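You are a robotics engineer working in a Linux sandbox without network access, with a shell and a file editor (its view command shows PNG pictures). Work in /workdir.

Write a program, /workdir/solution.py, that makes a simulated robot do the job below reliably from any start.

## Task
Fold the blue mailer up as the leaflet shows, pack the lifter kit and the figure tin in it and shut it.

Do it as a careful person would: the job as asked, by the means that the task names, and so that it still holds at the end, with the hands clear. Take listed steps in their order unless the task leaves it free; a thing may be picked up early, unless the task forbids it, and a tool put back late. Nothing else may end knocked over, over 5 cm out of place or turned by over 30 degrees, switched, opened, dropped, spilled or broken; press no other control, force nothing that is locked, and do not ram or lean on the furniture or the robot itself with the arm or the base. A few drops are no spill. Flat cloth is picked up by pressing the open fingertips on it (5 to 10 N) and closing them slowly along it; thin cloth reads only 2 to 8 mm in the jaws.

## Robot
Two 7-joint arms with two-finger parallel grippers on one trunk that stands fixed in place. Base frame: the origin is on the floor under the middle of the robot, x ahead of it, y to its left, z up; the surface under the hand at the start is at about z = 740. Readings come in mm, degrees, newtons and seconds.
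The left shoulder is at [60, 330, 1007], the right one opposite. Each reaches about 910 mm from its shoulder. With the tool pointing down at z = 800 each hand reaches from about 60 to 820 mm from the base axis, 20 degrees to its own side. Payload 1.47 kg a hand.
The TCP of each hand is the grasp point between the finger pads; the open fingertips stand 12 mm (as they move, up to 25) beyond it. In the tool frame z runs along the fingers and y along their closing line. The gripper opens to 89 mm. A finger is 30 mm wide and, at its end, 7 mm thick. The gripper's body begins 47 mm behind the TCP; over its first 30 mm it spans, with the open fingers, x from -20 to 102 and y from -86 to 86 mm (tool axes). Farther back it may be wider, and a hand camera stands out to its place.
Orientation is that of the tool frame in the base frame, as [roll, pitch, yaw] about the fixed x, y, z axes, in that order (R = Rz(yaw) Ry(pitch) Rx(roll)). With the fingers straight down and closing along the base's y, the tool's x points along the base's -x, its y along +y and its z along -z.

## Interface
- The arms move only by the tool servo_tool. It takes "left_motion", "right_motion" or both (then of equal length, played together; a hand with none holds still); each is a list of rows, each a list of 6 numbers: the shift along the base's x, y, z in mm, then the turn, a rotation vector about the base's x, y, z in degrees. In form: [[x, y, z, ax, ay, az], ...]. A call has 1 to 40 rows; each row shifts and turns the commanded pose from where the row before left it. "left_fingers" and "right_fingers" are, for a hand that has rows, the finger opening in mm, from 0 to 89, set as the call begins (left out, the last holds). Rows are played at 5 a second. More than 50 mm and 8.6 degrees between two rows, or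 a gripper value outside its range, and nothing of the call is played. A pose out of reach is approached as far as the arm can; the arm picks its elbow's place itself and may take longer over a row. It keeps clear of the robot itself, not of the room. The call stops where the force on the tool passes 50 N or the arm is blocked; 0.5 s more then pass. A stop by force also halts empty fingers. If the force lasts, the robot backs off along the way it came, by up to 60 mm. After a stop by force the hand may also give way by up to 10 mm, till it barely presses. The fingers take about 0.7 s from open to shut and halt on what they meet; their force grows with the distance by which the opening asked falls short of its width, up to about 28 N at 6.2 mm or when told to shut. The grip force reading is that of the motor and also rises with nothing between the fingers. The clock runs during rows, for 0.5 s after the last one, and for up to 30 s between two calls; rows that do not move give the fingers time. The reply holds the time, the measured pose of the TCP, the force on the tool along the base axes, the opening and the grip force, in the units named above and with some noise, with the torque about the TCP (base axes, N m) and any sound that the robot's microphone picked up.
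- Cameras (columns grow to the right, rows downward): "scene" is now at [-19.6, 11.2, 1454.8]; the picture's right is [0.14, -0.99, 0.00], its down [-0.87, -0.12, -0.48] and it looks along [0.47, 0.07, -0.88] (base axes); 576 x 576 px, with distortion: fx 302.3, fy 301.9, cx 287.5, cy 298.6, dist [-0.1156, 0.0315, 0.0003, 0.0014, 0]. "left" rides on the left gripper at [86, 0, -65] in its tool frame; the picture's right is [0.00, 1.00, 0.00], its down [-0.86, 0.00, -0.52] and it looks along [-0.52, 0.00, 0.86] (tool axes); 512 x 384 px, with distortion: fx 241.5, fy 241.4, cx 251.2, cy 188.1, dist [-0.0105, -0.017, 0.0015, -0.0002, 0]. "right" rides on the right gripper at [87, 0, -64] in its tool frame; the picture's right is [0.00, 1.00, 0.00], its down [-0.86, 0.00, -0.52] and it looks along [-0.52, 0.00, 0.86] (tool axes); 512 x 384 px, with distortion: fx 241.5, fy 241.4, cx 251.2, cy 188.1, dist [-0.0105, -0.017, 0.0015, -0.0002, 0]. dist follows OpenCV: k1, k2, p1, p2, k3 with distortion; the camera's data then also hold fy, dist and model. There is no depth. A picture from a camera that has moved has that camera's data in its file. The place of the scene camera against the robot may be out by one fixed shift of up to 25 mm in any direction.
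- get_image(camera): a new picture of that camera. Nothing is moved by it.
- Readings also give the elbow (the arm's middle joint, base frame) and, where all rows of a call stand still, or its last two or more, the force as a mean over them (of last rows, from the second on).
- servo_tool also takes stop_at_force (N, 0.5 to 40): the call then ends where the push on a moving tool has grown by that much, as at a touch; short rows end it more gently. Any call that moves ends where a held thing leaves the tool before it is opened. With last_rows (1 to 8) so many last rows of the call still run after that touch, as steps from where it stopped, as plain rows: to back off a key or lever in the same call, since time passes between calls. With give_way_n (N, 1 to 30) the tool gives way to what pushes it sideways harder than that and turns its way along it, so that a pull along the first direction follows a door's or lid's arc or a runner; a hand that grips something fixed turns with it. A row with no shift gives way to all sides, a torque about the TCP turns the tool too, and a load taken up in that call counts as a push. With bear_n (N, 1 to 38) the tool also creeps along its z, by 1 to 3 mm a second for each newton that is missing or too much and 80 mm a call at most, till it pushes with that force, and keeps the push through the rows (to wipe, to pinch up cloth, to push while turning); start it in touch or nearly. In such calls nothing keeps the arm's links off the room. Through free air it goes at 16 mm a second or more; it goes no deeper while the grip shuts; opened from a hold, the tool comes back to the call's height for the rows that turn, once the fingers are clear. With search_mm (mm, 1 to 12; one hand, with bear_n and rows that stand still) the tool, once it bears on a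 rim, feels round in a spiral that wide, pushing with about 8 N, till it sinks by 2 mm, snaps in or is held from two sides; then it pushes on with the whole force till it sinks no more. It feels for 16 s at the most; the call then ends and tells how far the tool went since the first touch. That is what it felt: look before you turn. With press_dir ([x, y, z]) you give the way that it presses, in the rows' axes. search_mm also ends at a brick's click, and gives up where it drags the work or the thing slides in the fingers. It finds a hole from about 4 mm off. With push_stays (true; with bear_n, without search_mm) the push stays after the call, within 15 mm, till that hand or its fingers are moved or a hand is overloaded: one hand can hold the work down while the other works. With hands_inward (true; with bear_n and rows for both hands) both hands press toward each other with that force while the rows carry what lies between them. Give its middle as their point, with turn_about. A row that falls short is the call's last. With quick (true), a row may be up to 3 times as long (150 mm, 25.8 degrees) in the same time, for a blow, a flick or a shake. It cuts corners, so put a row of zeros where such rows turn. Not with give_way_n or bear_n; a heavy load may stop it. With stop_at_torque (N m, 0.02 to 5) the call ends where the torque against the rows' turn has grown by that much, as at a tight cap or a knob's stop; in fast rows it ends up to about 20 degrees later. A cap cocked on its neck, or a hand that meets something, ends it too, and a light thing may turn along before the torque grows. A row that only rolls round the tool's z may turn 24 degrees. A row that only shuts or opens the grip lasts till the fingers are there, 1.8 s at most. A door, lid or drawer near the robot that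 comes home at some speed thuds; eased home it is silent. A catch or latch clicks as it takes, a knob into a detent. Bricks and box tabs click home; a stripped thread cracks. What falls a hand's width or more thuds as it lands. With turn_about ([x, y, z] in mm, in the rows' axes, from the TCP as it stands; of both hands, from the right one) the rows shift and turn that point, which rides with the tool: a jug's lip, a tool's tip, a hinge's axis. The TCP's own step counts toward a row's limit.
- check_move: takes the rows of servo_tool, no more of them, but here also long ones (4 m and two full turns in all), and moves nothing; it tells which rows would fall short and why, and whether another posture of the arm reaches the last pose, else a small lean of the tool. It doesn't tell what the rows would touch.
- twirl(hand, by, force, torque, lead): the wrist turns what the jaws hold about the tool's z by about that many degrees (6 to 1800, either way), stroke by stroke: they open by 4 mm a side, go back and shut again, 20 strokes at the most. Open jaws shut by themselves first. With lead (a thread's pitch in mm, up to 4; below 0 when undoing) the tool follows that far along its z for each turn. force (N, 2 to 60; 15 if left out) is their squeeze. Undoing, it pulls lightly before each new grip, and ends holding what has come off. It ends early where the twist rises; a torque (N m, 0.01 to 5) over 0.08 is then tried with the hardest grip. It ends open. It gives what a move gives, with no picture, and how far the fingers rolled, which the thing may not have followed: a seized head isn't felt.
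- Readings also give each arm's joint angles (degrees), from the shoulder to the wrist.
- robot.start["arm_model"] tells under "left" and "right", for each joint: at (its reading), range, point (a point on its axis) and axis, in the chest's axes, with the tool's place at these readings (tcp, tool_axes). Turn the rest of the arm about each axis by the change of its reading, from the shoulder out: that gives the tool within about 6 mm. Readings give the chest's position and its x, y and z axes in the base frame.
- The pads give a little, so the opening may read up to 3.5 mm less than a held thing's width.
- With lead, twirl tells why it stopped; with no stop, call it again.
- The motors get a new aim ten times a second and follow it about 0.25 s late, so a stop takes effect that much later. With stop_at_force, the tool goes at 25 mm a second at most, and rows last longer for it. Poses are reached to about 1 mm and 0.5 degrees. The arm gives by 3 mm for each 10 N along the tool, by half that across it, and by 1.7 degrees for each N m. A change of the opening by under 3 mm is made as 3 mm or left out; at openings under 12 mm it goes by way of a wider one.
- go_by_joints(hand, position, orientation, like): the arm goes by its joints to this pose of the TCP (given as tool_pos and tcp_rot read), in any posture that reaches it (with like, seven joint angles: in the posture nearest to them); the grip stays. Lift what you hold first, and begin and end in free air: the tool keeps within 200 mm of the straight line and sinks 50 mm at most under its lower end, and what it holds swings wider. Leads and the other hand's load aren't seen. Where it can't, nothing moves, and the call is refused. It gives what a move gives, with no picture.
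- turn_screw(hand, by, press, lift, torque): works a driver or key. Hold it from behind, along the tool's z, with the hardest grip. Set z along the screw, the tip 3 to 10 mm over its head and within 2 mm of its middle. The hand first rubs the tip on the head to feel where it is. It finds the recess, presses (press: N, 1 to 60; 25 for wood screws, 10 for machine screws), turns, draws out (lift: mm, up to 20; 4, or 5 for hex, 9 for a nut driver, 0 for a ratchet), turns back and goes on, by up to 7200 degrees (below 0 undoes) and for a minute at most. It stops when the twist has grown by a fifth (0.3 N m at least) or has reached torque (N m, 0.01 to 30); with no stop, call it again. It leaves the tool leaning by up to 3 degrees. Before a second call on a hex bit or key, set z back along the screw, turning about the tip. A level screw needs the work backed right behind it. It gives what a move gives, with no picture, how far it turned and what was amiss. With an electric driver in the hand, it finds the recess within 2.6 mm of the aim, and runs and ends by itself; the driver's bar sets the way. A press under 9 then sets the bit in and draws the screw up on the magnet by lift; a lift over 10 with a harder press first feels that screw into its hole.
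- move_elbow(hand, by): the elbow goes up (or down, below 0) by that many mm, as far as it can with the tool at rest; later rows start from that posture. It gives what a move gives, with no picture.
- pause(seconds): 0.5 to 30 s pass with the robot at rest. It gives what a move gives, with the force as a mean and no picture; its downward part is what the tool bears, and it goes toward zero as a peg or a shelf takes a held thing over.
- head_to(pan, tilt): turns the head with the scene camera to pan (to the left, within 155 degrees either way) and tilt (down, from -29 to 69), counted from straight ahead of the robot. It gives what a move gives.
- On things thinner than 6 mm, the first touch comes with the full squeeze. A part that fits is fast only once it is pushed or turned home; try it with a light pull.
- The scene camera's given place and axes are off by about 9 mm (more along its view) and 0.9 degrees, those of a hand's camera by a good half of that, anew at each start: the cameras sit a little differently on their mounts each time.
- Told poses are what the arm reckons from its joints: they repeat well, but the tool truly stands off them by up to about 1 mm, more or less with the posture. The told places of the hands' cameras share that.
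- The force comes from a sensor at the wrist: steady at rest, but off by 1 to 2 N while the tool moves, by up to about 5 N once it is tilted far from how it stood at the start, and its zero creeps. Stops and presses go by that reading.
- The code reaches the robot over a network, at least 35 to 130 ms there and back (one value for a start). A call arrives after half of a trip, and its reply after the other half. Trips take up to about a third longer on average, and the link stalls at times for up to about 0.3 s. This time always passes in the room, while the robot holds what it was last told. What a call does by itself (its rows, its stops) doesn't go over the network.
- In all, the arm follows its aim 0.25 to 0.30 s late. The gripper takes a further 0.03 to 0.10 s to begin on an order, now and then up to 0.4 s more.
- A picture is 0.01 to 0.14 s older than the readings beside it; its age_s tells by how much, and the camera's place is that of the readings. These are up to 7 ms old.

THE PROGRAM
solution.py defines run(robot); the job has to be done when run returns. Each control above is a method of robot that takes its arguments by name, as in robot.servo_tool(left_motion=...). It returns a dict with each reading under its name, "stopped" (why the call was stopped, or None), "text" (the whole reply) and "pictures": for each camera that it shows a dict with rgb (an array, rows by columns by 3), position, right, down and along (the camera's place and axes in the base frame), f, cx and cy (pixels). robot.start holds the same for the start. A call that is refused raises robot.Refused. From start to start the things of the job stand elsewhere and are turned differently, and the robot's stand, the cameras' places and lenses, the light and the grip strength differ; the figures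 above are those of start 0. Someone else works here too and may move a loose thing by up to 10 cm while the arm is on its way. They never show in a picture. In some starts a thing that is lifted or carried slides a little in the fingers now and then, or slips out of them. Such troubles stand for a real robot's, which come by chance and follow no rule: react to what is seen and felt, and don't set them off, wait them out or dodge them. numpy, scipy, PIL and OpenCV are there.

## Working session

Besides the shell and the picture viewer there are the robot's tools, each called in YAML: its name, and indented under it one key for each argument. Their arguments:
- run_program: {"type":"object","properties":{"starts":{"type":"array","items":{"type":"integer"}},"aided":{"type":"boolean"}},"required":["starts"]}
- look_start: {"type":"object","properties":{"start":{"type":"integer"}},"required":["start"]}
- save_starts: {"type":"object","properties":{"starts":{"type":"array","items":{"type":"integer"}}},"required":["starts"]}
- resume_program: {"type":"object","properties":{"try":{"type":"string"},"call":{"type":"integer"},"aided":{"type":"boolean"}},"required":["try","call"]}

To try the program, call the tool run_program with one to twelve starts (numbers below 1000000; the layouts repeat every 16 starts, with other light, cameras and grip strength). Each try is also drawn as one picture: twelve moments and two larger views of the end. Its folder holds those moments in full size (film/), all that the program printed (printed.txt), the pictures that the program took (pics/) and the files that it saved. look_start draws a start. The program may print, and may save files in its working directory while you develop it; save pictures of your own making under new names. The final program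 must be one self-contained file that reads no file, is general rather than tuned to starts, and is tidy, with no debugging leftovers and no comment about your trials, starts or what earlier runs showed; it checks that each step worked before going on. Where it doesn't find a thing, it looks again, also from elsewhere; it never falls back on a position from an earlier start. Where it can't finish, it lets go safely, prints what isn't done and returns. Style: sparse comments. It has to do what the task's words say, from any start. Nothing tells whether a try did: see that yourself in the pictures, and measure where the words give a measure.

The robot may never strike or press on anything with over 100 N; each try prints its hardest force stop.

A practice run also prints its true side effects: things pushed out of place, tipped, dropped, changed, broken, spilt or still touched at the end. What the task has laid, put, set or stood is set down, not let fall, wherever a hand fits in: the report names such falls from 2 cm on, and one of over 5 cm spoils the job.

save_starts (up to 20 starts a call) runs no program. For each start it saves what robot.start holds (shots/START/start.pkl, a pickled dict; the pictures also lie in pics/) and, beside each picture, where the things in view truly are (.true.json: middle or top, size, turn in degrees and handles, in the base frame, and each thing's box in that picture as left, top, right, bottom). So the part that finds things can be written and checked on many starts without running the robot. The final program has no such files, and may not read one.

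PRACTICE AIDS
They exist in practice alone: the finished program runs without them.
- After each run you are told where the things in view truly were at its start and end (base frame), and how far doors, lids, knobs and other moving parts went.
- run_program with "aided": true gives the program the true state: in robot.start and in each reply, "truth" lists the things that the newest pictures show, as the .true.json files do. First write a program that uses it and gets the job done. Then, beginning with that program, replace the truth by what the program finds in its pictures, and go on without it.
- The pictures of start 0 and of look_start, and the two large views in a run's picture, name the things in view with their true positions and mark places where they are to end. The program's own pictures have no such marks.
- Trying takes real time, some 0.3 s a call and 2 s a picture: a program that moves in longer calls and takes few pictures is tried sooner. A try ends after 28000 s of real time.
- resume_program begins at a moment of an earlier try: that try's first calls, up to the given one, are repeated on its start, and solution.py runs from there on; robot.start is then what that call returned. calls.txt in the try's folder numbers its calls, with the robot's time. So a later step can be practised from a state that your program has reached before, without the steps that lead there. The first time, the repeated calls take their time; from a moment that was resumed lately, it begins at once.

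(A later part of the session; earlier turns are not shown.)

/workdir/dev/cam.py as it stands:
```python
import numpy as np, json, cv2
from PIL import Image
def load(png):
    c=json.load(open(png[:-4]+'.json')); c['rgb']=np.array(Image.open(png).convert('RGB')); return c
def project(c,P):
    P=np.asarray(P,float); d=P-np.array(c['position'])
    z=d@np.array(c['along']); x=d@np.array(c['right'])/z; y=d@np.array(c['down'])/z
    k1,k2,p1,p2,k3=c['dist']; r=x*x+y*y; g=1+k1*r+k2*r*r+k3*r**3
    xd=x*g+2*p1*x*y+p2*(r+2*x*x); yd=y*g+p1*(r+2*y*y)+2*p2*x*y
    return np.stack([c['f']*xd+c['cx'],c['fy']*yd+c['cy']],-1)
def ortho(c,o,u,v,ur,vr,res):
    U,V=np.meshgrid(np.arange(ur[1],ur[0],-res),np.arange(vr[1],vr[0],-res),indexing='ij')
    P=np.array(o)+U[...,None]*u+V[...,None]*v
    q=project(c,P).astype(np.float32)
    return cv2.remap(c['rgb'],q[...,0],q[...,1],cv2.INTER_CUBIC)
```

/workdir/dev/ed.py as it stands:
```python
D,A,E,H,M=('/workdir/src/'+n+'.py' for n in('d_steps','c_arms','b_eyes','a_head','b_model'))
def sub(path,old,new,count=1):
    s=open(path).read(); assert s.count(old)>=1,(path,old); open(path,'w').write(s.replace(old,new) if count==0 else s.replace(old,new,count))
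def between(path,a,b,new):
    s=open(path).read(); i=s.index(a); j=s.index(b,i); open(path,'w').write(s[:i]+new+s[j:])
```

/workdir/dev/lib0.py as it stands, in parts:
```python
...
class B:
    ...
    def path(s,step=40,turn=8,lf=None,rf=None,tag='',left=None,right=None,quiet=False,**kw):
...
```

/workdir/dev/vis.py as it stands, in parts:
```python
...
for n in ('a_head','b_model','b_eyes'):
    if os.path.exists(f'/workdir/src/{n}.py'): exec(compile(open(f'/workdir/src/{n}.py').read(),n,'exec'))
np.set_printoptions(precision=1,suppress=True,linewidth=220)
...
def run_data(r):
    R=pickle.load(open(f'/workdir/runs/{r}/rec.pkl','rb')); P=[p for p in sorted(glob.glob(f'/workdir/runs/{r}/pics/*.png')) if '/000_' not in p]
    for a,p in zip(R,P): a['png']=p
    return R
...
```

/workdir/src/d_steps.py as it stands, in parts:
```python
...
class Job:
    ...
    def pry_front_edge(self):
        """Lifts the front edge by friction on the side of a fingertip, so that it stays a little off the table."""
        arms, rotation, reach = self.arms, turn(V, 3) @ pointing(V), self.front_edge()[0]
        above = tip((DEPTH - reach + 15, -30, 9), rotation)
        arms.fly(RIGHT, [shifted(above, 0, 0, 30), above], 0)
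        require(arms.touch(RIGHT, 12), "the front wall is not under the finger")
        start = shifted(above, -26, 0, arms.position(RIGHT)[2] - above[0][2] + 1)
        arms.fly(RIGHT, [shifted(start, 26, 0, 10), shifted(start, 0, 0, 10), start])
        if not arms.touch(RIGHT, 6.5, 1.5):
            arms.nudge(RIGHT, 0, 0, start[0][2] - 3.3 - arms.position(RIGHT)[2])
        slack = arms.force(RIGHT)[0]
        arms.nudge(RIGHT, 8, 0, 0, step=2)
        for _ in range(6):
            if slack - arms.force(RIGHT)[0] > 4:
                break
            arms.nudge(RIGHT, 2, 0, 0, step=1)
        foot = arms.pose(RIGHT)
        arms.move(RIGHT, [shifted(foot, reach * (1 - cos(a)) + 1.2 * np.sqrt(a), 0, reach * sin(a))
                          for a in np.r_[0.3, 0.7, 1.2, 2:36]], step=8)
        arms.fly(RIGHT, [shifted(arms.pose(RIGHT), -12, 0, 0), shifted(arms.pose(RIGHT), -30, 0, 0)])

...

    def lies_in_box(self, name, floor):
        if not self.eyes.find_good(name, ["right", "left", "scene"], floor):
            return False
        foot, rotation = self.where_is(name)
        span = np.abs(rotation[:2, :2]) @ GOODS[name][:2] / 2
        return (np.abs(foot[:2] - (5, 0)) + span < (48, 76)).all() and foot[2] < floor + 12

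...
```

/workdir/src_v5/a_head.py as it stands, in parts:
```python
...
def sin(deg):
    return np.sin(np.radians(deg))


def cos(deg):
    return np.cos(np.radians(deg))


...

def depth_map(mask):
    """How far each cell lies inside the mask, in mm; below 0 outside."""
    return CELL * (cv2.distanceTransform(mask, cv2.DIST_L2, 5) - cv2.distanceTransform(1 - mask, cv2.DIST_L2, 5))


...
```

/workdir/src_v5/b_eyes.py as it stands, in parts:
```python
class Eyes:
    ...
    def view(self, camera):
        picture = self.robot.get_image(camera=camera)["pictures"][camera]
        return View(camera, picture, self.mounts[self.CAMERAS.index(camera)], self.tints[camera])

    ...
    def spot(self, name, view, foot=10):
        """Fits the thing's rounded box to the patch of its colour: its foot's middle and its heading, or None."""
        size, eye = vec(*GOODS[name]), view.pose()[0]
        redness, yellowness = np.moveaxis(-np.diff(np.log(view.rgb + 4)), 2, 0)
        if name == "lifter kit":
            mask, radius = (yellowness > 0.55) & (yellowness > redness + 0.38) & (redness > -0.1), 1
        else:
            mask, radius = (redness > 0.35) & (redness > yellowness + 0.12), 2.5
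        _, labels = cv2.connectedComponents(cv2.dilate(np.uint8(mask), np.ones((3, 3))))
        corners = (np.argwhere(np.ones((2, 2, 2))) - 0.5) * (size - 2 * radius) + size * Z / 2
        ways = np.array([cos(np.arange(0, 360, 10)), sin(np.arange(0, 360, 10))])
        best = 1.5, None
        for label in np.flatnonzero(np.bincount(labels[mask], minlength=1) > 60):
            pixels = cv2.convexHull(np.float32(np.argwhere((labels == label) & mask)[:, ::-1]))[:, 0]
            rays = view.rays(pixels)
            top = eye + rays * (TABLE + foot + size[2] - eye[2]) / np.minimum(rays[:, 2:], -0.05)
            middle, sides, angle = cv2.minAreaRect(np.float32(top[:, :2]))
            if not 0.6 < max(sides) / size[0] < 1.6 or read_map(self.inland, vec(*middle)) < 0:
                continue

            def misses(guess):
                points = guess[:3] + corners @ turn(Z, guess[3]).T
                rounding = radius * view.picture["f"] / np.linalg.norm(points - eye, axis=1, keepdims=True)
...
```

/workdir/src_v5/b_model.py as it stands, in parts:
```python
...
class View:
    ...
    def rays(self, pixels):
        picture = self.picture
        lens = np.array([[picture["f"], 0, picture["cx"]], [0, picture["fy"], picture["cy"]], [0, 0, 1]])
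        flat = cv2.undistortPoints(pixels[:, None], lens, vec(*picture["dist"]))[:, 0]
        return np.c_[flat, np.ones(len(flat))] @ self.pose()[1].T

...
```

```bash
cd /workdir; ls runs/059_start257/pics | tail -30 | tr '\n' ' '; echo; cat dev/mont.py; python3 - <<'EOF'
import pickle
for s in (257,258,264):
    r=pickle.load(open(f'runs/059_start{s}/rec.pkl','rb'))
    print(s,[(i,x['n'],x['cam']) for i,x in enumerate(r) if x['where'].startswith('pick')], len(r))
EOF
ls runs/059_start257; ls runs/059_start257/pics | wc -l
```

```text
378_left.json 378_left.png 379_scene.json 379_scene.png 382_scene.json 382_scene.png 385_right.json 385_right.png 390_left.json 390_left.png 391_right.json 391_right.png 392_scene.json 392_scene.png 397_left.json 397_left.png 398_right.json 398_right.png 399_scene.json 399_scene.png 400_right.json 400_right.png 401_left.json 401_left.png 402_scene.json 402_scene.png 405_scene.json 405_scene.png 408_right.json 408_right.png 
import sys
from PIL import Image, ImageDraw
import os
def mont(files,out,cols=2,scale=1.0,rot=0,crop=None):
    ims=[]
    for f in files:
        im=Image.open(f).convert('RGB')
        if crop: im=im.crop(crop)
        if rot: im=im.rotate(rot,expand=True)
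        im=im.resize((int(im.width*scale),int(im.height*scale)),Image.LANCZOS)
        ImageDraw.Draw(im).text((3,3),os.path.basename(f),fill=(255,255,0))
        ims.append(im)
    W=max(i.width for i in ims);H=max(i.height for i in ims)
    rows=(len(ims)+cols-1)//cols
    M=Image.new('RGB',(W*cols,H*rows))
    for i,im in enumerate(ims): M.paste(im,((i%cols)*W,(i//cols)*H))
    M.save(out)
if __name__=='__main__':
    import argparse
    a=argparse.ArgumentParser(); a.add_argument('files',nargs='+'); a.add_argument('-o',default='/tmp/m.png'); a.add_argument('-c',type=int,default=2); a.add_argument('-s',type=float,default=1); a.add_argument('-r',type=float,default=0); a.add_argument('--crop',type=int,nargs=4)
    x=a.parse_args(); mont(x.files,x.o,x.c,x.s,x.r,x.crop)
257 [(100, 307, 'right'), (111, 330, 'right'), (122, 353, 'right'), (133, 376, 'right')] 134
258 [(124, 406, 'right'), (125, 408, 'right'), (134, 434, 'right'), (143, 455, 'right'), (152, 476, 'right')] 153
264 [(100, 309, 'right'), (110, 331, 'right'), (120, 353, 'right'), (130, 375, 'right')] 131
calls.txt
film
film.png
log.pkl
looks.pkl
pics
printed.txt
rec.pkl
snap.pkl
solution.py
274
```

```bash
cd /workdir; f(){ ls runs/059_start$1/pics/*_right.png | tail -1; }; python3 dev/mont.py $(f 257) $(f 258) $(f 264) $(ls runs/059_start258/pics/*_scene.png | tail -1) -c 2 -s 1 -o /tmp/m.png
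```

```text
(no output)
```

View /tmp/m.png

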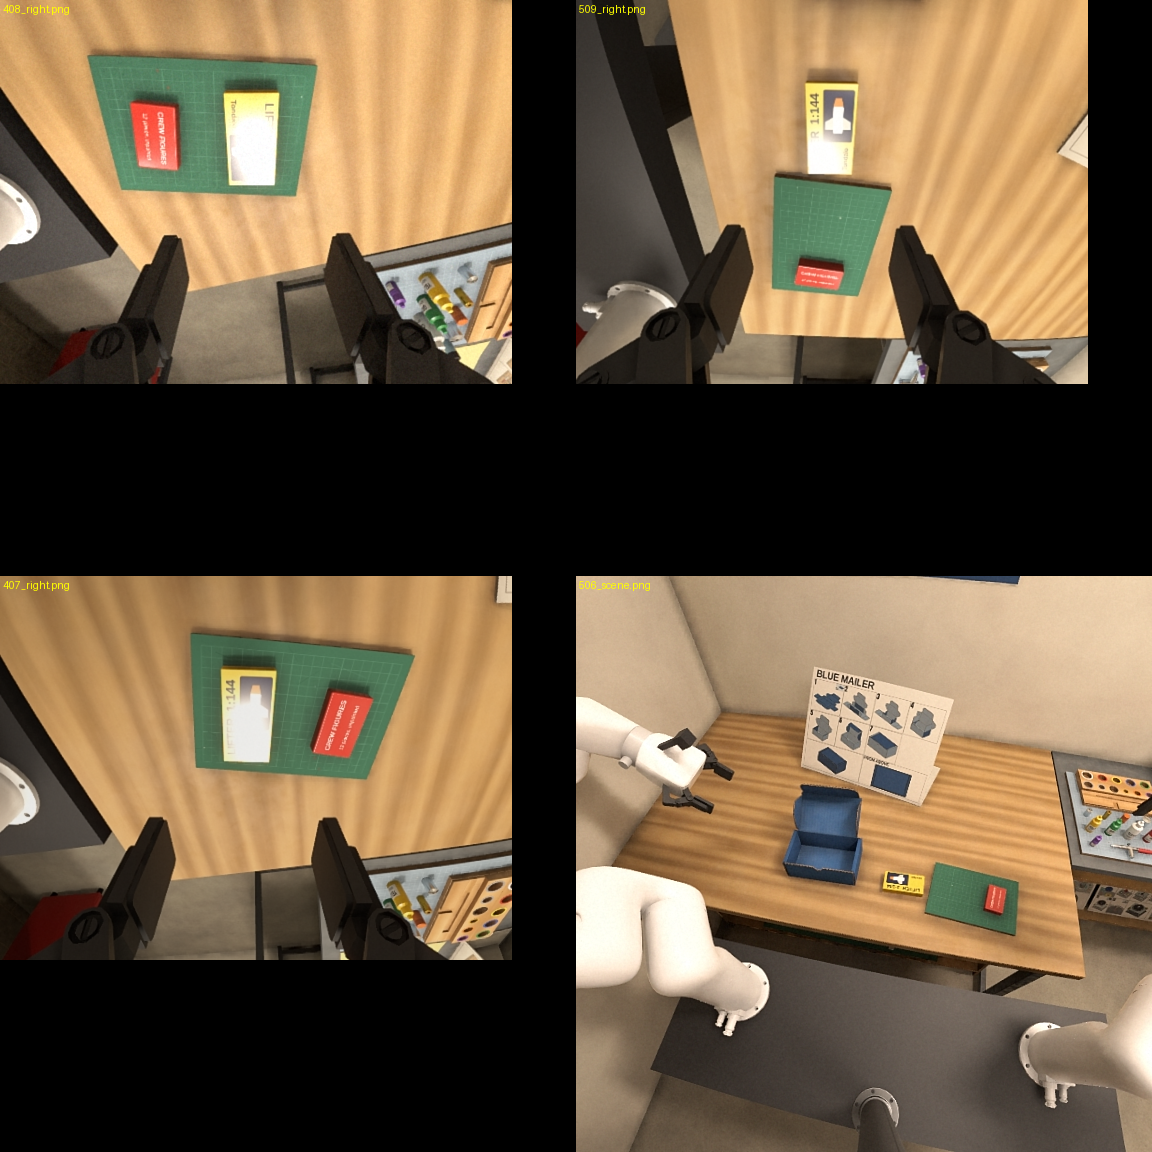

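```bash
cd /workdir; grep -nE 'pry_front|LOOK|Trouble|pin:' runs/059_start258/printed.txt | head -70 | sed -e 's/ j\[.*\]//; s/<fold_front_wall:[0-9]*//' | cut -c1-150; grep -E 'pry_front|LOOK' runs/059_start257/printed.txt | head -16 | sed -e 's/ j\[.*\]//; s/<fold_front_wall:[0-9]*//'| cut -c1-150
```

```text
19:27 LOOK gather:790<survey:806 [334.9 179.9 -16.3] err [-0.1 -0.1 -0.3] q [682  10]   0s
22:32 LOOK confirm:732 [334.5 179.9 -16.3] err [-0.5 -0.1 -0.3] q [249  31]   0s
23:33 pin:749  l[98.  -5.2 29.5] e[-0.4 -0.3  0.5] F[ 0.4 -0.6  0.2] w0.0 
24:34 pin:750  l[98.5 -4.9 26.9] e[ 0.5  0.3 13.4] F[ 0.1 -0.3  1.4] w0.0 touch
25:35 pin:751  l[98.  -4.9 25. ] e[-0.5  0.1 -1.9] F[-2.8  1.1 10.8] w0.0 
26:38 LOOK confirm:732 [334.6 180.7 -16.4] err [-0.4  0.7 -0.4] q [224  40] back*=-0/-0  5s
27:39 pry_front_edge:831  r[-99.  -30.6  32.4] e[-0.6 -0.6 -0.9] F[-0.3  0.1 -0.2] w0.0 
28:40 pry_front_edge:832  r[-99.4 -30.3  27.5] e[-0.4  0.3  7.1] F[-0.   0.1  0.6] w0.0 touch
29:41 pry_front_edge:834  r[-123.7  -30.1   28.2] e[ 0.6 -0.1 -0.3] F[-0.1 -0.  -0.2] w0.0 
30:42 pry_front_edge:835  r[-123.8  -30.3   21.7] e[-0.  -0.2  0. ] F[-0.3 -0.1 -0.1] w0.0 
31:43 pry_front_edge:836  r[-123.6  -30.    25.2] e[0.1 0.  0. ] F[-0.1 -0.  -0.1] w0.0 
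32:44 pry_front_edge:838  r[-117.   -29.4   26.9] e[-1.3  0.6  1.7] F[-2.1 -0.7  3. ] w0.0 
33:45 pry_front_edge:842  r[-115.3  -29.3   27.3] e[-1.6  0.8  2.1] F[-2.   0.   2.7] w0.0 
34:46 pry_front_edge:842  r[-113.   -29.2   27.4] e[-1.2  0.9  2.2] F[-1.9  0.2  2.7] w0.0 
35:47 pry_front_edge:842  r[-111.2  -29.4   27. ] e[-1.5  0.7  1.8] F[-2.6  0.1  3.3] w0.0 
36:48 pry_front_edge:842  r[-108.3  -29.4   27.2] e[-0.6  0.7  2. ] F[-1.9  0.5  2.5] w0.0 
37:49 pry_front_edge:842  r[-107.   -29.5   27.2] e[-1.3  0.5  2. ] F[-3.   0.6  2.6] w0.0 
38:50 pry_front_edge:842  r[-104.6  -29.7   27.2] e[-0.8  0.3  2. ] F[-1.9  0.3  2.8] w0.0 
39:51 pry_front_edge:844  r[-66.6 -30.6 120.4] e[ 0.  -0.5 -0.1] F[-0.4 -0.1 -0.3] w0.0 
40:52 pry_front_edge:846  r[-95.6 -29.8 120.9] e[1.  0.3 0.4] F[ 0.1 -0.2 -0.3] w0.0 
41:55 LOOK confirm:732 [334.9 180.5 -16.3] err [-0.1  0.5 -0.3] q [275  44] floor*=-0/nan front*=4/-0  5s
42:56 pry_front_edge:831  r[-98.7 -30.4  32.8] e[-0.4 -0.4 -0.5] F[-0.3  0.   0.2] w0.0 
43:57 pry_front_edge:832  r[-99.2 -30.3  27.4] e[-0.4  0.1  6.6] F[-0.3  0.2  0.1] w0.0 touch
44:58 pry_front_edge:834  r[-124.3  -30.    27.8] e[ 0.1 -0.  -0.6] F[-0.3  0.  -0.2] w0.0 
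45:59 pry_front_edge:835  r[-123.6  -30.4   21.6] e[ 0.6 -0.3  0.3] F[-0.2  0.   0.1] w0.0 
46:60 pry_front_edge:836  r[-124.   -30.6   25. ] e[ 0.3 -0.5  0.2] F[-0.2  0.  -0.3] w0.0 
47:61 pry_front_edge:838  r[-117.   -29.7   27.2] e[-0.7  0.4  2.4] F[-1.6 -0.4  2.6] w0.0 
48:62 pry_front_edge:842  r[-115.5  -29.7   27.1] e[-1.3  0.4  2.3] F[-2.1  0.2  2.9] w0.0 
49:63 pry_front_edge:842  r[-113.4  -29.6   27. ] e[-1.1  0.5  2.2] F[-2.4 -0.2  3.4] w0.0 
50:64 pry_front_edge:842  r[-111.9  -29.7   27.2] e[-1.6  0.4  2.4] F[-2.9  0.5  2.6] w0.0 
51:65 pry_front_edge:842  r[-108.9  -30.    27.4] e[-0.6  0.   2.6] F[-2.1  0.1  2.6] w0.0 
52:66 pry_front_edge:842  r[-107.5  -30.    27.4] e[-1.2  0.   2.6] F[-2.6  0.2  3. ] w0.0 
53:67 pry_front_edge:842  r[-104.6  -29.9   27.2] e[-0.3  0.1  2.4] F[-2.3 -0.3  3.5] w0.0 
54:68 pry_front_edge:844  r[-66.3 -30.3 120.4] e[ 0.9 -0.2  0.3] F[-0.4 -0.  -0.1] w0.0 
55:69 pry_front_edge:846  r[-96.9 -31.  120.8] e[ 0.2 -1.   0.7] F[-0.3 -0.1 -0.2] w0.0 
56:72 LOOK confirm:732 [335.1 180.3 -16.2] err [ 0.1  0.3 -0.2] q [272  45] floor*=-0/nan front*=4/-0  6s
57:73 pry_front_edge:831  r[-98.8 -29.6  32.8] e[-0.4  0.4 -0.5] F[-0.1  0.1  0.3] w0.0 
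58:74 pry_front_edge:832  r[-98.7 -29.2  27.5] e[0.1 0.3 6.7] F[-0.2  0.2  0.1] w0.0 touch
59:75 pry_front_edge:834  r[-123.9  -30.4   27.7] e[ 0.4 -0.4 -0.8] F[-0.2 -0.2  0. ] w0.0 
60:76 pry_front_edge:835  r[-123.5  -29.8   22. ] e[0.4 0.6 0.8] F[-0.2  0.2  0. ] w0.0 
61:77 pry_front_edge:836  r[-123.6  -30.3   25.2] e[0.4 0.1 0.8] F[-0.2  0.  -0.2] w0.0 
62:78 pry_front_edge:838  r[-117.4  -29.6   26.8] e[-1.5  0.9  2.4] F[-2.5 -0.2  3.9] w0.0 
63:79 pry_front_edge:842  r[-115.7  -29.4   27.1] e[-1.8  1.   2.7] F[-2.5 -0.1  3.5] w0.0 
64:80 pry_front_edge:842  r[-113.   -29.5   27.3] e[-1.   0.9  2.9] F[-2.2  0.4  3.1] w0.0 
65:81 pry_front_edge:842  r[-111.4  -29.7   27.1] e[-1.5  0.7  2.7] F[-3.1 -0.3  4.4] w0.0 
66:82 pry_front_edge:842  r[-108.4  -30.    27.4] e[-0.5  0.4  3. ] F[-2.1  0.8  2.9] w0.0 
67:83 pry_front_edge:842  r[-107.3  -29.8   27.3] e[-1.3  0.7  2.9] F[-2.8  0.7  3.1] w0.0 
68:84 pry_front_edge:842  r[-104.9  -29.7   27.2] e[-1.   0.7  2.8] F[-2.1 -0.3  3.9] w0.0 
69:85 pry_front_edge:844  r[-65.3 -30.6 120.2] e[ 1.5 -0.2  0.5] F[-0.5  0.2 -0.2] w0.0 
70:86 pry_front_edge:846  r[-96.5 -31.  120.1] e[ 0.3 -0.6  0.4] F[-0.3  0.   0. ] w0.0 
71:89 LOOK confirm:732 [335.3 180.2 -16.2] err [-0.7  0.2 -0.2] q [273  46] floor*=-0/nan front*=4/-0  6s
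72:Trouble: the front edge does not come up
81:100 LOOK take_stock:782 [335.2 179.5 -16.2] err [ 0.2 -0.5 -0.2] q [688  10]   5s
86:107 LOOK gather:790<take_stock:785 [335.  179.4 -16.2] err [ 0.  -0.6 -0.2] q [685  10]   0s
89:112 LOOK confirm:732 [334.5 179.4 -16.2] err [-0.5 -0.6 -0.2] q [252  33]   0s
90:113 pin:749  l[98.5 -4.7 28. ] e[ 0.2  0.1 -1. ] F[-0.4 -0.2  0.1] w0.0 
91:114 pin:750  l[98.2 -4.4 26.9] e[-0.3  0.3 14.9] F[-0.  -0.3  1.2] w0.0 touch
92:115 pin:751  l[98.  -4.3 25. ] e[-0.1  0.1 -1.9] F[-2.5  0.8 10.3] w0.0 
93:118 LOOK confirm:732 [334.8 180.1 -16.2] err [-0.2  0.1 -0.2] q [223  36] back*=-0/0  6s
94:119 pry_front_edge:831  r[-98.8 -30.   32.6] e[-0.5 -0.  -0.7] F[-0.1  0.4 -0.1] w0.0 
95:120 pry_front_edge:832  r[-99.1 -30.4  27.3] e[-0.3 -0.4  6.7] F[-0.1  0.2  0.5] w0.0 touch
96:121 pry_front_edge:834  r[-123.8  -30.1   28.2] e[ 0.6 -0.1 -0.1] F[-0.2  0.3  0. ] w0.0 
97:122 pry_front_edge:835  r[-123.8  -29.9   21.6] e[ 0.   0.2 -0.1] F[-0.4  0.1  0.2] w0.0 
98:123 pry_front_edge:836  r[-124.3  -30.3   25.3] e[-0.5 -0.1  0.2] F[-0.4  0.2  0.1] w0.0 
99:124 pry_front_edge:838  r[-117.8  -29.5   26.8] e[-2.   0.6  1.7] F[-2.1  0.4  3.1] w0.0 
100:125 pry_front_edge:842  r[-115.1  -29.3   27. ] e[-1.3  0.9  1.9] F[-2.2 -0.2  3.4] w0.0 
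101:126 pry_front_edge:842  r[-112.9  -29.3   27.2] e[-1.1  0.9  2.1] F[-2.   0.1  2.8] w0.0 
102:127 pry_front_edge:842  r[-111.6  -29.3   27.4] e[-1.8  0.9  2.3] F[-3.2  0.5  2.6] w0.0 
103:128 pry_front_edge:842  r[-108.8  -29.3   27.2] e[-1.   0.8  2.1] F[-2.2 -0.2  3.6] w0.0 
104:129 pry_front_edge:842  r[-108.5  -29.3   27.2] e[-2.7  0.8  2.1] F[-4.3 -0.3  4. ] w0.0 
27 LOOK gather:790<survey:806 [334.9 107.2 -28.1] err [ 0.9 -0.8 -0.1] q [729   7]   0s
32 LOOK confirm:732 [334.9 107.4 -28.2] err [ 0.9 -0.6 -0.2] q [290  16]   0s
38 LOOK confirm:732 [335.1 107.8 -28.2] err [ 1.1 -0.2 -0.2] q [251  18] back*=-0/-0  1s
39 pry_front_edge:831  r[-98.1 -29.8  33.3] e[ 0.3  0.2 -0. ] F[-0.3  0.3  0.3] w0.0 
40 pry_front_edge:832  r[-98.7 -30.4  27.7] e[-0.6 -0.6  6.4] F[-0.1  0.2  0.4] w0.0 touch
41 pry_front_edge:834  r[-124.2  -29.2   28.5] e[ 0.2  0.8 -0.2] F[-0.3 -0.1 -0.2] w0.0 
42 pry_front_edge:835  r[-123.9  -29.7   24.8] e[ 0.4 -0.5  2.8] F[-0.1  0.2  0.2] w0.0 touch
43 pry_front_edge:838  r[-118.6  -30.2   25. ] e[-2.8 -0.5  0.2] F[-4.3 -0.4 -0.1] w0.0 
44 pry_front_edge:844  r[-84.8 -29.9 122. ] e[-6.1 -0.2  1.9] F[-8.3 -2.3  3.6] w0.0 
45 pry_front_edge:846  r[-107.5  -29.5  119.9] e[ 1.2  0.2 -0.2] F[-0.   0.1 -0.1] w0.0 
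48 LOOK confirm:732 [336.  106.5 -28.1] err [-0.  -0.5 -0.1] q [259  21] floor*=7/nan front*=-1/0 back=-0/6 tilt=6 0s
61 LOOK fold_front_wall:893 [334.6 102.6 -27.6] err [ 1.6 -1.4  0.4] q [339  35] back*=41/43 tilt=1 1s
65 LOOK confirm:732 [400.2 210.1   3.7] err [ 2.2  0.1 -0.3] q [325  27] back*=40/42 tilt=1 1s
75 LOOK fold_front_wall:902 [399.4 206.7   3.6] err [ 1.4 -0.3 -0.4] q [637  31] floor*=-1/nan front*=85/84 back*=38/nan earLf=2/-8 earRf=2/-8  1s
82 LOOK confirm:732<fold_back_wall:922 [401.3 207.    3.6] err [ 3.3 -0.  -0.4] q [359  54] back*=39/39 earLf=2/-8 earRf=3/-8  7s
93 LOOK fold_back_wall:931 [396.1 205.7   4.6] err [ 0.1 -0.3 -0.4] q [635  29] front*=85/nan back*=80/nan earLf=3/-8 earRf=3/-8  1s
```

```bash
cd /workdir; grep -nE 'pry_front|LOOK|Trouble|pin:' runs/059_start258/printed.txt | sed -n 71,92p | sed -e 's/ j\[.*\]//; s/<fold_front_wall:[0-9]*//' | cut -c1-150; ls runs/059_start258/pics | grep png | sed -n 14,26p | tr '\n' ' '; for d in runs/05[6-9]_*; do echo $d $(grep -E 'pry_front_edge' $d/printed.txt | sed -n 4,6p | sed -e 's/ j\[.*\]//; s/<fold_front_wall:[0-9]*//; s/pry_front_edge//; s/w0.0//' | cut -c1-90); done
```

```text
105:130 pry_front_edge:842  r[-104.5  -29.    27.2] e[-0.7  1.2  2.1] F[-2.1  0.   3.7] w0.0 
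106:131 pry_front_edge:844  r[-66.4 -29.6 120.7] e[0.3 0.5 0.3] F[-0.3  0.  -0.1] w0.0 
107:132 pry_front_edge:846  r[-96.8 -30.5 121. ] e[-0.2 -0.4  0.6] F[-0.   0.1 -0.1] w0.0 
108:135 LOOK confirm:732 [335.3 180.1 -16.1] err [-0.7  0.1 -0.1] q [274  47] floor*=-0/nan front*=5/-0  6s
109:136 pry_front_edge:831  r[-97.6 -29.6  32.9] e[ 0.7  0.4 -0.4] F[-0.4  0.5  0.1] w0.0 
110:137 pry_front_edge:832  r[-98.3 -29.5  27.2] e[-0.8  0.1  6.3] F[0.1 0.  0.6] w0.0 touch
111:138 pry_front_edge:834  r[-124.4  -30.2   28.6] e[-0.1 -0.2  0.4] F[-0.1  0.1  0. ] w0.0 
112:139 pry_front_edge:835  r[-123.8  -30.1   22. ] e[ 0.6  0.2 -0.1] F[-0.5  0.1  0. ] w0.0 
113:140 pry_front_edge:836  r[-124.6  -30.2   24.2] e[-0.2  0.  -0.8] F[-0.2  0.1 -0.1] w0.0 
114:141 pry_front_edge:838  r[-118.8  -30.1   24.9] e[-2.4  0.2 -0.1] F[-3.7  0.3 -0.2] w0.0 
115:142 pry_front_edge:842  r[-118.3  -30.7   24.9] e[-3.9 -0.4 -0.1] F[-5.1 -0.  -0.2] w0.0 
116:143 pry_front_edge:844  r[-84.2 -30.6 121.7] e[-7.  -0.4  1.4] F[-8.3 -2.9  3.8] w0.0 
117:144 pry_front_edge:846  r[-106.3  -30.4  119.8] e[ 0.9 -0.2 -0.5] F[ 0.   0.2 -0.2] w0.0 
118:147 LOOK confirm:732 [335.4 178.5 -15.6] err [-1.6 -0.5  0.4] q [256  26] floor*=6/nan front*=-0/0 back=-0/6 tilt=6 0s
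128:160 LOOK fold_front_wall:893 [334.8 173.5 -15.6] err [-0.2 -0.5 -0.6] q [424   6] back*=41/42 tilt=1 0s
131:164 LOOK confirm:732 [410.6 200.    1.8] err [ 0.6  0.  -0.2] q [365  45] back*=39/41 tilt=1 1s
138:174 LOOK fold_front_wall:902 [410.5 194.5   1.5] err [-0.5 -0.5 -0.5] q [685  60] floor*=-1/nan front*=88/nan back*=35/nan earLf=-1/-11 earRf=1/-1
140:176 pin:749<fold_back_wall:922  r[  -0.1 -153.4   29.3] e[-0.1  0.3 -0.4] F[-0.1  0.  -0.2] w0.0 
141:177 pin:750<fold_back_wall:922  r[  -0.1 -153.1   24.3] e[ 0.   0.3 11. ] F[ 0.2 -0.   0.5] w0.0 touch
142:178 pin:751<fold_back_wall:922  r[  -0.2 -153.    23.9] e[-0.1  0.1 -0.4] F[-1.4 -3.3 10.9] w0.0 
143:181 LOOK confirm:732<fold_back_wall:922 [412.9 195.1   1.5] err [ 1.9  0.1 -0.5] q [392  82] back*=35/36 earRf=1/-11 innR=5/0  7s
151:192 LOOK fold_back_wall:931 [407.5 193.3   2.2] err [-0.5 -0.7  0.2] q [676  47] front*=88/nan back*=80/nan earRf=3/-11 innR=5/0  1s
032_scene.png 036_left.png 037_right.png 038_scene.png 042_left.png 043_right.png 044_scene.png 063_left.png 064_right.png 065_scene.png 084_left.png 085_right.png 086_scene.png runs/056_start210
runs/057_start224 42 :829 r[-124.4 -29.8 24.1] e[-0.3 0.1 3.2] F[ 0.1 -0.3 0. ] touch 43 :832 r[-117.4 -29.3 26.2] e[-1. 0.5 2.1] F[-4.3 -1.3 7.3] 44 :838 r[-78.7 -30.5 119.6] e[ 0.6 -0.7 0.2] F[-0. -0.1 0.1]
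runs/057_start226 42 :829 r[-123.9 -30.3 21.9] e[0.2 0.3 0. ] F[ 0.1 0. -0.2] 43 :830 r[-124.3 -30.1 25.3] e[-0.2 0.5 -0.1] F[-0. 0.1 -0.2] 44 :832 r[-118.2 -30.2 27.2] e[-2.2 0.3 1.8] F[-2.2 -0.4 3.5]
runs/057_start229 42 :829 r[-124.3 -29.4 24.5] e[-0.3 0.5 3.1] F[-0.4 0.2 0.1] touch 43 :832 r[-118.1 -29.6 24.6] e[-1.8 -0.2 0.1] F[-3. -0.6 0.7] 44 :836 r[-117.6 -29.8 24.5] e[-3.3 -0.4 0. ] F[-3.6 0.1 0.6]
runs/057_start232 42 :829 r[-124.4 -30. 24.4] e[0.2 0.3 3.1] F[-0.2 0.2 0.2] touch 43 :832 r[-118. -30.6 24.8] e[-1.6 -0.6 0.4] F[-3.1 -0.3 0.1] 44 :836 r[-117.2 -30.6 24.8] e[-2.8 -0.5 0.4] F[-4.4 -0.1 0.1]
runs/058_start227 42 :829 r[-124.2 -30.3 24.3] e[ 0.6 -0.4 3. ] F[-0.1 0.3 0.3] touch 43 :832 r[-119.4 -29.7 24.4] e[-3.2 0.6 0.1] F[-5.2 -0.8 2.1] 44 :838 r[-84.6 -29.7 120.3] e[-5.5 0.6 0.7] F[-11.7 -3.3 6.3]
runs/058_start240 42 :829 r[-125.1 -29.4 24.5] e[-0.7 0.8 2.8] F[ 0.1 -0.2 0.2] touch 43 :832 r[-119.5 -29.4 24.3] e[-2.4 0. -0.2] F[-5.9 -1.2 2.2] 44 :838 r[-84.4 -29. 120.8] e[-4.5 0.4 1. ] F[-11.8 -1.7 6.7]
runs/058_start245 42 :829 r[-123.7 -30.1 24.6] e[-0. -0.2 3.4] F[-0.2 -0.1 0. ] touch 43 :832 r[-118. -30.9 24.6] e[-2.3 -0.8 0. ] F[-3.3 -0.1 0.4] 44 :836 r[-117.5 -30.8 24.6] e[-3.8 -0.7 0. ] F[-4. -0.4 0.9]
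runs/058_start248 42 :829 r[-124.6 -30.1 25. ] e[-0.3 0.5 2.8] F[-0.7 0. 0. ] touch 43 :832 r[-118.2 -30.9 25.2] e[-1.6 -0.8 0.2] F[-3.3 -0.7 0.2] 44 :836 r[-117.2 -30.8 24.9] e[-2.6 -0.7 -0.1] F[-4.7 -2.2 2.9]
runs/059_start256 42 :835 r[-125.3 -29.8 24.7] e[-1. 0.5 2.6] F[-0.1 -0. 0.5] touch 43 :838 r[-118.7 -29.6 24.9] e[-1.4 0.2 0.2] F[-4.1 -0.8 2.3] 44 :842 r[-118.3 -29.6 24.9] e[-3.1 0.2 0.2] F[-6.2 -1. 3.4]
runs/059_start257 42 :835 r[-123.9 -29.7 24.8] e[ 0.4 -0.5 2.8] F[-0.1 0.2 0.2] touch 43 :838 r[-118.6 -30.2 25. ] e[-2.8 -0.5 0.2] F[-4.3 -0.4 -0.1] 44 :844 r[-84.8 -29.9 122. ] e[-6.1 -0.2 1.9] F[-8.3 -2.3 3.6]
runs/059_start258 42 :835 r[-123.8 -30.3 21.7] e[-0. -0.2 0. ] F[-0.3 -0.1 -0.1] 43 :836 r[-123.6 -30. 25.2] e[0.1 0. 0. ] F[-0.1 -0. -0.1] 44 :838 r[-117. -29.4 26.9] e[-1.3 0.6 1.7] F[-2.1 -0.7 3. ]
runs/059_start259 42 :835 r[-124. -30.1 24.4] e[0.5 0.1 2.7] F[-0.1 -0.2 0.4] touch 43 :838 r[-118.9 -30.7 24.5] e[-2.8 -0.6 0.1] F[-4.5 -0.9 1.6] 44 :844 r[-84.3 -29.6 120.5] e[-5.4 0.5 0.8] F[-10. -3.1 5.4]
runs/059_start264 42 :835 r[-124.8 -30.8 24. ] e[0.2 0.2 2.4] F[-0.2 0.2 0.4] touch 43 :838 r[-118.5 -30.9 24.2] e[-1.6 -0. 0.2] F[-2.7 -0.1 0. ] 44 :842 r[-117.2 -31.1 24.2] e[-2.4 -0.3 0.2] F[-3.9 -0.2 -0.1]
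runs/059_start269 42 :835 r[-124.5 -30.5 24.6] e[ 0.1 -0.1 2.6] F[-0.1 0.3 0. ] touch 43 :838 r[-119. -29.7 24.6] e[-2.5 0.7 0. ] F[-4.4 -0.4 1.5] 44 :844 r[-84.2 -28.1 121.4] e[-4.8 2.4 1.5] F[-9.8 -2.7 5. ]
```

```bash
cd /workdir; python3 - <<'EOF'
import sys; sys.path.insert(0,'dev')
from ed import *
sub(D,'start[0][2] - 3.3 - arms','start[0][2] - 4.6 - arms')
EOF
cat dev/v6.py | head -50; cat dev/mkexp.py; python3 - <<'EOF'
import cv2,numpy as np,glob
for s,box in ((257,(215,85,290,195)),(264,(210,80,285,195))):
    f=sorted(glob.glob(f'/workdir/runs/059_start{s}/pics/*_right.png'))[-1]; im=cv2.imread(f)[...,::-1]
    y=165
    print(s,[tuple(int(v) for v in im[y,x]) for x in range(box[0],box[0]+20,2)],[tuple(int(v) for v in im[yy,250]) for yy in range(176,194,2)], im[50,400],im[100,400],im[200,400])
EOF
```

```text
import sys; sys.path.insert(0,'/workdir/dev')
from vis import *
ims=[]
for s in range(16):
    S=pickle.load(open(f'/workdir/shots/{s}/start.pkl','rb')); v=View('scene',S['pictures']['scene'],np.zeros(7),0.66)
    g=np.moveaxis(np.mgrid[900:-100:-5,1000:-600:-5,740:741],0,-1)[:,:,0].astype(float)
    im=np.uint8(sample(v.rgb,v.project(g)))
    for y in (600,700,800): cv2.line(im,((1000-y)//5,0),((1000-y)//5,200),(255,0,0) if y==700 else (0,255,255))
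    for x in (0,400): cv2.line(im,(0,(900-x)//5),(320,(900-x)//5),(0,255,255))
    cv2.putText(im,str(s),(280,20),0,0.6,(255,255,0),2); ims.append(im)
Image.fromarray(np.vstack([np.hstack(ims[k:k+4]) for k in range(0,16,4)])).save('/tmp/a.png')
"""mkexp.py RUN CALL expfile: builds solution.py that restores the Job's state at that call and runs work() from expfile."""
import sys,pickle,base64,zlib,os,numpy as np
run,n,f=sys.argv[1],int(sys.argv[2]),sys.argv[3]; d=f'/workdir/runs/{run}/'
if os.path.exists(d+'snap.pkl'):
    S=pickle.load(open(d+'snap.pkl','rb')); st=dict(S[n]); st['maps']=S['maps']
else:
    L=[l for l in pickle.load(open(d+'looks.pkl','rb')) if l['n']<=n][-1]
    st=dict(state=L['after'],mounts=L['mounts'],tints=L['tints'],fixed=L['fixed'],goods={},holder=None,aim=None,maps=None)
blob=base64.b64encode(zlib.compress(pickle.dumps(st))).decode()
open('/tmp/exp.py','w').write(f'''
import base64,zlib
def restore(self):
    st=pickle.loads(zlib.decompress(base64.b64decode("{blob}"))); e=self.eyes
    e.keep(st['state']); e.mounts[:]=st['mounts']; e.tints=st['tints']; e.fixed=st['fixed']; e.goods=st['goods']; self.holder=st['holder']
    if st['maps']: e.inland,e.room=(np.float32(m) for m in st['maps'])
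    if st['aim']: self.arms.aim=st['aim']
    self.arms.origin,self.arms.axes=e.frame(); self.robot.n={n}
def peek(self,cam='scene'):
    self.robot.get_image(camera=cam); T=self.robot.rec[-1]['truth']; m=T.get('blue mailer',{{}})
    print('   TRUE',m.get('centre'),m.get('yaw'),'tilt',m.get('tilt'),{{k:t['now'] for k,t in T.items() if abs(t.get('now',0))>2}})
'''+open(f).read()+'''
def _work(self):
    restore(self)
    try: work(self)
    except Failed as e: print('FAILED',e)
Job.work=_work
''')
os.system('/workdir/build.sh dev /tmp/exp.py')
257 [(98, 141, 111), (96, 133, 103), (96, 135, 104), (92, 128, 99), (89, 124, 95), (96, 129, 98), (151, 154, 99), (255, 255, 205), (223, 208, 193), (233, 220, 213)] [(255, 255, 255), (255, 255, 255), (255, 255, 255), (251, 255, 252), (255, 255, 255), (107, 130, 100), (112, 143, 111), (97, 132, 99), (97, 130, 99)] [235 180 117] [244 194 131] [248 197 128]
264 [(74, 106, 78), (74, 105, 77), (75, 102, 75), (75, 101, 74), (76, 98, 72), (83, 102, 74), (95, 99, 53), (239, 234, 184), (236, 230, 199), (223, 214, 194)] [(235, 235, 232), (236, 235, 232), (235, 235, 232), (235, 234, 231), (236, 237, 228), (132, 142, 117), (100, 117, 86), (87, 109, 79), (85, 109, 79)] [189 142  88] [ 79 122  89] [199 150  94]
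```

```bash
cd /workdir; python3 - <<'EOF'
import sys; sys.path.insert(0,'dev')
from ed import *
between(E,'''        _, labels = cv2.connectedComponents(cv2.dilate''','''            rays = view.rays(pixels)''','''        glare = (view.rgb[..., 1] > 150) & (redness > -0.1) & (np.minimum(redness, yellowness) < 0.12)
        corners = (np.argwhere(np.ones((2, 2, 2))) - 0.5) * (size - 2 * radius) + size * Z / 2
        ways = np.array([cos(np.arange(0, 360, 10)), sin(np.arange(0, 360, 10))])
        best = 1.5, None
        for pixels in [*patches(mask, mask), *patches(mask | glare, mask)]:
''')
sub(H,'''def depth_map(mask):''','''def patches(mask, core):
    """The convex outlines of those patches of the mask that hold enough of the core."""
    _, labels = cv2.connectedComponents(cv2.dilate(np.uint8(mask), np.ones((3, 3))))
    for label in np.flatnonzero(np.bincount(labels[core], minlength=1) > 40):
        yield cv2.convexHull(np.float32(np.argwhere((labels == label) & mask)[:, ::-1]))[:, 0]


def depth_map(mask):''')
EOF
cat dev/vis.py | head -20
cat > dev/v7.py <<'EOF'
import sys,glob,pickle,json,numpy as np
from PIL import Image
G={}
exec(''.join(open(f'/workdir/src/{n}.py').read()+'\n' for n in('a_head','b_model','b_eyes')),G)
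np.set_printoptions(precision=1,suppress=True,linewidth=200)
def pics(d):
    rec=pickle.load(open(d+'/rec.pkl','rb')); fs=sorted(glob.glob(d+'/pics/*.png'),key=lambda f:int(f.split('/')[-1].split('_')[0]))
    fs=[f for f in fs if not f.split('/')[-1].startswith('000')]
    assert len(fs)==len(rec),(len(fs),len(rec)); return zip(rec,fs)
def load(f):
    p=json.load(open(f[:-3]+'json')); p={k:np.array(v) if isinstance(v,list) else v for k,v in p.items()}; p['rgb']=np.array(Image.open(f).convert('RGB')); return p
if __name__=='__main__':
  for d in sys.argv[1:]:
    S=pickle.load(open(d+'/snap.pkl','rb')); e=G['Eyes'](None); e.inland=np.float32(S['maps'][0]); T={}
    for r,f in pics(d):
        T.update(r['truth'])
        w=r['where'].split(':')[0]
        if w not in('pick','lies_in_box','seek','sight'): continue
        st=S[r['n']]; v=G['View'](r['cam'],load(f),st['mounts'][e.CAMERAS.index(r['cam'])],0.66); out=''
        for name in G['GOODS']:
            t=T.get(name)
            if not t: continue
            x=e.spot(name,v,t['centre'][2]-t['size'][2]/2-740)
            out+=f" | {name[-3:]} {e.miss:.2f} "+(str(x[0]-t['centre']+[0,0,t['size'][2]/2])+f" {(x[1]-t['yaw']+90)%180-90:.1f}" if x else '-')
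        print(d[-3:],r['n'],w,r['cam'],out)
EOF
head -c 600 runs/059_start257/pics/408_right.json; python3 dev/v7.py runs/059_start25[678] runs/059_start264 runs/059_start269 2>&1 | cut -c1-150
```

```text
import sys,glob,pickle,json,time; sys.path.insert(0,'/workdir/dev')
from cam import load, Image
import os
for n in ('a_head','b_model','b_eyes'):
    if os.path.exists(f'/workdir/src/{n}.py'): exec(compile(open(f'/workdir/src/{n}.py').read(),n,'exec'))
np.set_printoptions(precision=1,suppress=True,linewidth=220)
def truth_name(h):
    if isinstance(h,str): return {'front':'front wall','back':'back wall','lid':'lid','tuck':'tuck flap','floor':'blue mailer'}[h]
    s=HAND[h[1]]
    if h[0]=='ear': return f"{s} {'back' if h[2]>0 else 'front'} ear"
    return s+' '+{'outer':'outer wall','top':'wall top','inner':'inner wall','wing':'lid wing'}[h[0]]
def short(h): return h if isinstance(h,str) else h[0][:3]+'LR'[h[1]<0]+('' if len(h)<3 else 'bf'[h[2]<0])
def run_data(r):
    R=pickle.load(open(f'/workdir/runs/{r}/rec.pkl','rb')); P=[p for p in sorted(glob.glob(f'/workdir/runs/{r}/pics/*.png')) if '/000_' not in p]
    for a,p in zip(R,P): a['png']=p
    return R
def true_state(card,recs,old=None):
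    T={}
    for r in recs: T.update(r['truth'])
    s=np.zeros(3+len(card.names)) if old is None else old.copy()
{"position": [457.6, -255.6, 1008.8], "right": [0.9591, -0.2831, -0.0075], "down": [-0.2382, -0.8204, 0.5198], "along": [-0.1533, -0.4968, -0.8542], "f": 241.5, "cx": 251.2, "cy": 188.1, "fy": 241.4, "dist": [-0.0105, -0.017, 0.0015, -0.0002, 0], "model": "radial", "age_s": 0.118}256 308 pick right  | kit 0.41 [ 0.1 -0.1  2.6] 0.1 | tin 0.33 [-0.9 -1.6  0.5] 0.3
256 310 pick right  | kit 0.42 [0.8 0.2 2.2] -0.0 | tin 0.44 [0.8 0.8 3.1] -0.2
256 324 lies_in_box right  | kit 0.38 [-0.9  3.1 -3.4] 0.8 | tin 1.50 -
256 326 pick right  | kit 1.50 - | tin 0.42 [ 0.4 -0.9 -1.2] 0.0
256 328 pick right  | kit 1.50 - | tin 0.39 [ 1.  -1.2  0.3] -0.4
256 342 lies_in_box right  | kit 1.50 - | tin 0.67 [-0.5 -1.2  0.7] -0.4
257 307 pick right  | kit 0.39 [0.2 0.1 2. ] 0.4 | tin 0.27 [-0.5 -0.8  1.9] 0.6
257 322 lies_in_box right  | kit 1.50 - | tin 1.50 -
257 323 lies_in_box left  | kit 1.50 - | tin 1.50 -
257 324 lies_in_box scene  | kit 0.38 [2.7 1.7 0.2] 1.2 | tin 0.44 [ 2.2 -0.2 -0.3] 1.1
257 327 seek scene  | kit 0.40 [2.3 2.  0.2] 0.6 | tin 0.43 [ 3.1 -0.1 -0.4] 1.9
257 330 pick right  | kit 0.31 [0.6 0.1 2.4] 0.8 | tin 0.41 [-0.6 -0.6  1. ] 1.1
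257 345 lies_in_box right  | kit 1.50 - | tin 1.50 -
257 346 lies_in_box left  | kit 1.50 - | tin 1.50 -
257 347 lies_in_box scene  | kit 0.41 [3.  1.3 0.2] 0.6 | tin 0.44 [ 2.2 -0.3 -0.3] 1.1
257 350 seek scene  | kit 0.39 [2.3 2.  0.2] 0.6 | tin 0.43 [ 3.1 -0.1 -0.4] 1.9
257 353 pick right  | kit 0.33 [ 0.7 -0.1  2.9] 0.6 | tin 0.30 [-0.9 -0.8  0.6] 1.0
257 368 lies_in_box right  | kit 1.50 - | tin 1.50 -
257 369 lies_in_box left  | kit 1.50 - | tin 1.50 -
257 370 lies_in_box scene  | kit 0.40 [2.3 2.  0.2] 0.6 | tin 0.44 [ 2.2 -0.2 -0.3] 1.1
257 373 seek scene  | kit 0.39 [2.3 2.1 0.2] 0.4 | tin 0.43 [ 3.1 -0.1 -0.4] 1.9
257 376 pick right  | kit 0.35 [0.4 0.8 1.1] 0.6 | tin 0.44 [-1.1  0.1  0.5] 1.5
258 406 pick right  | kit 0.36 [-1.3  0.4  1.3] 0.4 | tin 0.33 [-1.6 -0.6  0.8] 0.8
258 408 pick right  | kit 0.38 [-1.9 -0.3  1.6] 0.2 | tin 0.52 [-0.9  0.5  3. ] 0.2
258 428 lies_in_box right  | kit 0.34 [-2.2 -0.8  0.5] 0.1 | tin 1.50 -
258 431 seek scene  | kit 0.34 [ 0.1 -0.   0.4] 1.0 | tin 0.23 [ 0.  -0.8 -0.5] 2.2
258 434 pick right  | kit 0.22 [-0.8 -0.5  0.9] -0.1 | tin 0.37 [-1.  -4.8 -2.2] -0.2
258 449 lies_in_box right  | kit 0.35 [-2.2 -0.4  0.1] 0.0 | tin 1.50 -
258 452 seek scene  | kit 0.42 [ 0.4 -0.6  0.4] 0.8 | tin 0.23 [ 0.  -0.8 -0.5] 2.1
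258 455 pick right  | kit 0.29 [-1.2 -0.3  0.9] -0.3 | tin 0.41 [-1.2 -4.4 -2.1] 0.4
258 470 lies_in_box right  | kit 0.38 [-2.2 -0.7  0.1] 0.2 | tin 1.50 -
258 473 seek scene  | kit 0.39 [ 0.2 -0.1  0.4] 0.9 | tin 0.22 [ 0.  -0.7 -0.5] 2.0
258 476 pick right  | kit 0.28 [-0.9 -0.6  0.5] -0.1 | tin 0.34 [-1.2 -3.7 -1. ] 0.7
264 309 pick right  | kit 0.33 [-1.4 -1.1  1.2] -0.2 | tin 0.40 [-0.2 -2.1  1. ] -0.3
264 324 lies_in_box right  | kit 1.50 - | tin 1.50 -
264 325 lies_in_box left  | kit 0.48 [-0.9 -4.3  0.4] -1.4 | tin 0.54 [ 1.  -6.7 -0.4] -0.2
264 328 seek scene  | kit 0.37 [ 0.  -0.6  0.4] 1.6 | tin 0.40 [ 2.6 -1.8 -0.4] 2.2
264 331 pick right  | kit 0.28 [-0.9 -1.6  1.9] -0.4 | tin 0.40 [ 0.1 -2.7  1.2] -0.3
264 346 lies_in_box right  | kit 1.50 - | tin 1.50 -
264 347 lies_in_box left  | kit 0.47 [-0.9 -3.8  0.4] -1.4 | tin 0.55 [ 1.5 -7.2 -0.4] -0.1
264 350 seek scene  | kit 0.38 [ 0.5 -0.6  0.5] 2.5 | tin 0.46 [ 2.2 -1.5 -0.5] 1.1
264 353 pick right  | kit 0.27 [-1.5 -1.4  1.1] 0.0 | tin 0.37 [ 0.  -2.5  0.2] -0.3
264 368 lies_in_box right  | kit 1.50 - | tin 1.50 -
264 369 lies_in_box left  | kit 0.47 [-0.9 -3.8  0.4] -1.4 | tin 0.58 [ 1.4 -8.1 -0.6] -0.2
264 372 seek scene  | kit 0.40 [ 0.1 -0.8  0.4] 1.6 | tin 0.40 [ 2.5 -1.8 -0.4] 2.6
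264 375 pick right  | kit 0.32 [-1.1 -1.2  1.1] 0.0 | tin 0.40 [ 0.2 -2.6  0.3] -0.2
269 307 pick right  | kit 0.39 [0.2 0.8 2. ] 0.5 | tin 0.32 [0.4 0.3 0.7] 1.1
269 309 pick right  | kit 0.45 [ 0.2 -0.3  1.6] 0.3 | tin 0.51 [1.1 0.1 1.7] 0.4
269 323 lies_in_box right  | kit 0.40 [-0.9  4.3 -3.9] 0.6 | tin 1.50 -
269 325 pick right  | kit 1.50 - | tin 0.36 [-1.   0.9  0.2] 0.1
269 327 pick right  | kit 1.50 - | tin 0.41 [-0.5  0.3  0.6] 0.2
269 341 lies_in_box right  | kit 1.50 - | tin 0.54 [ 1.4  4.8 -2.6] -0.2
```

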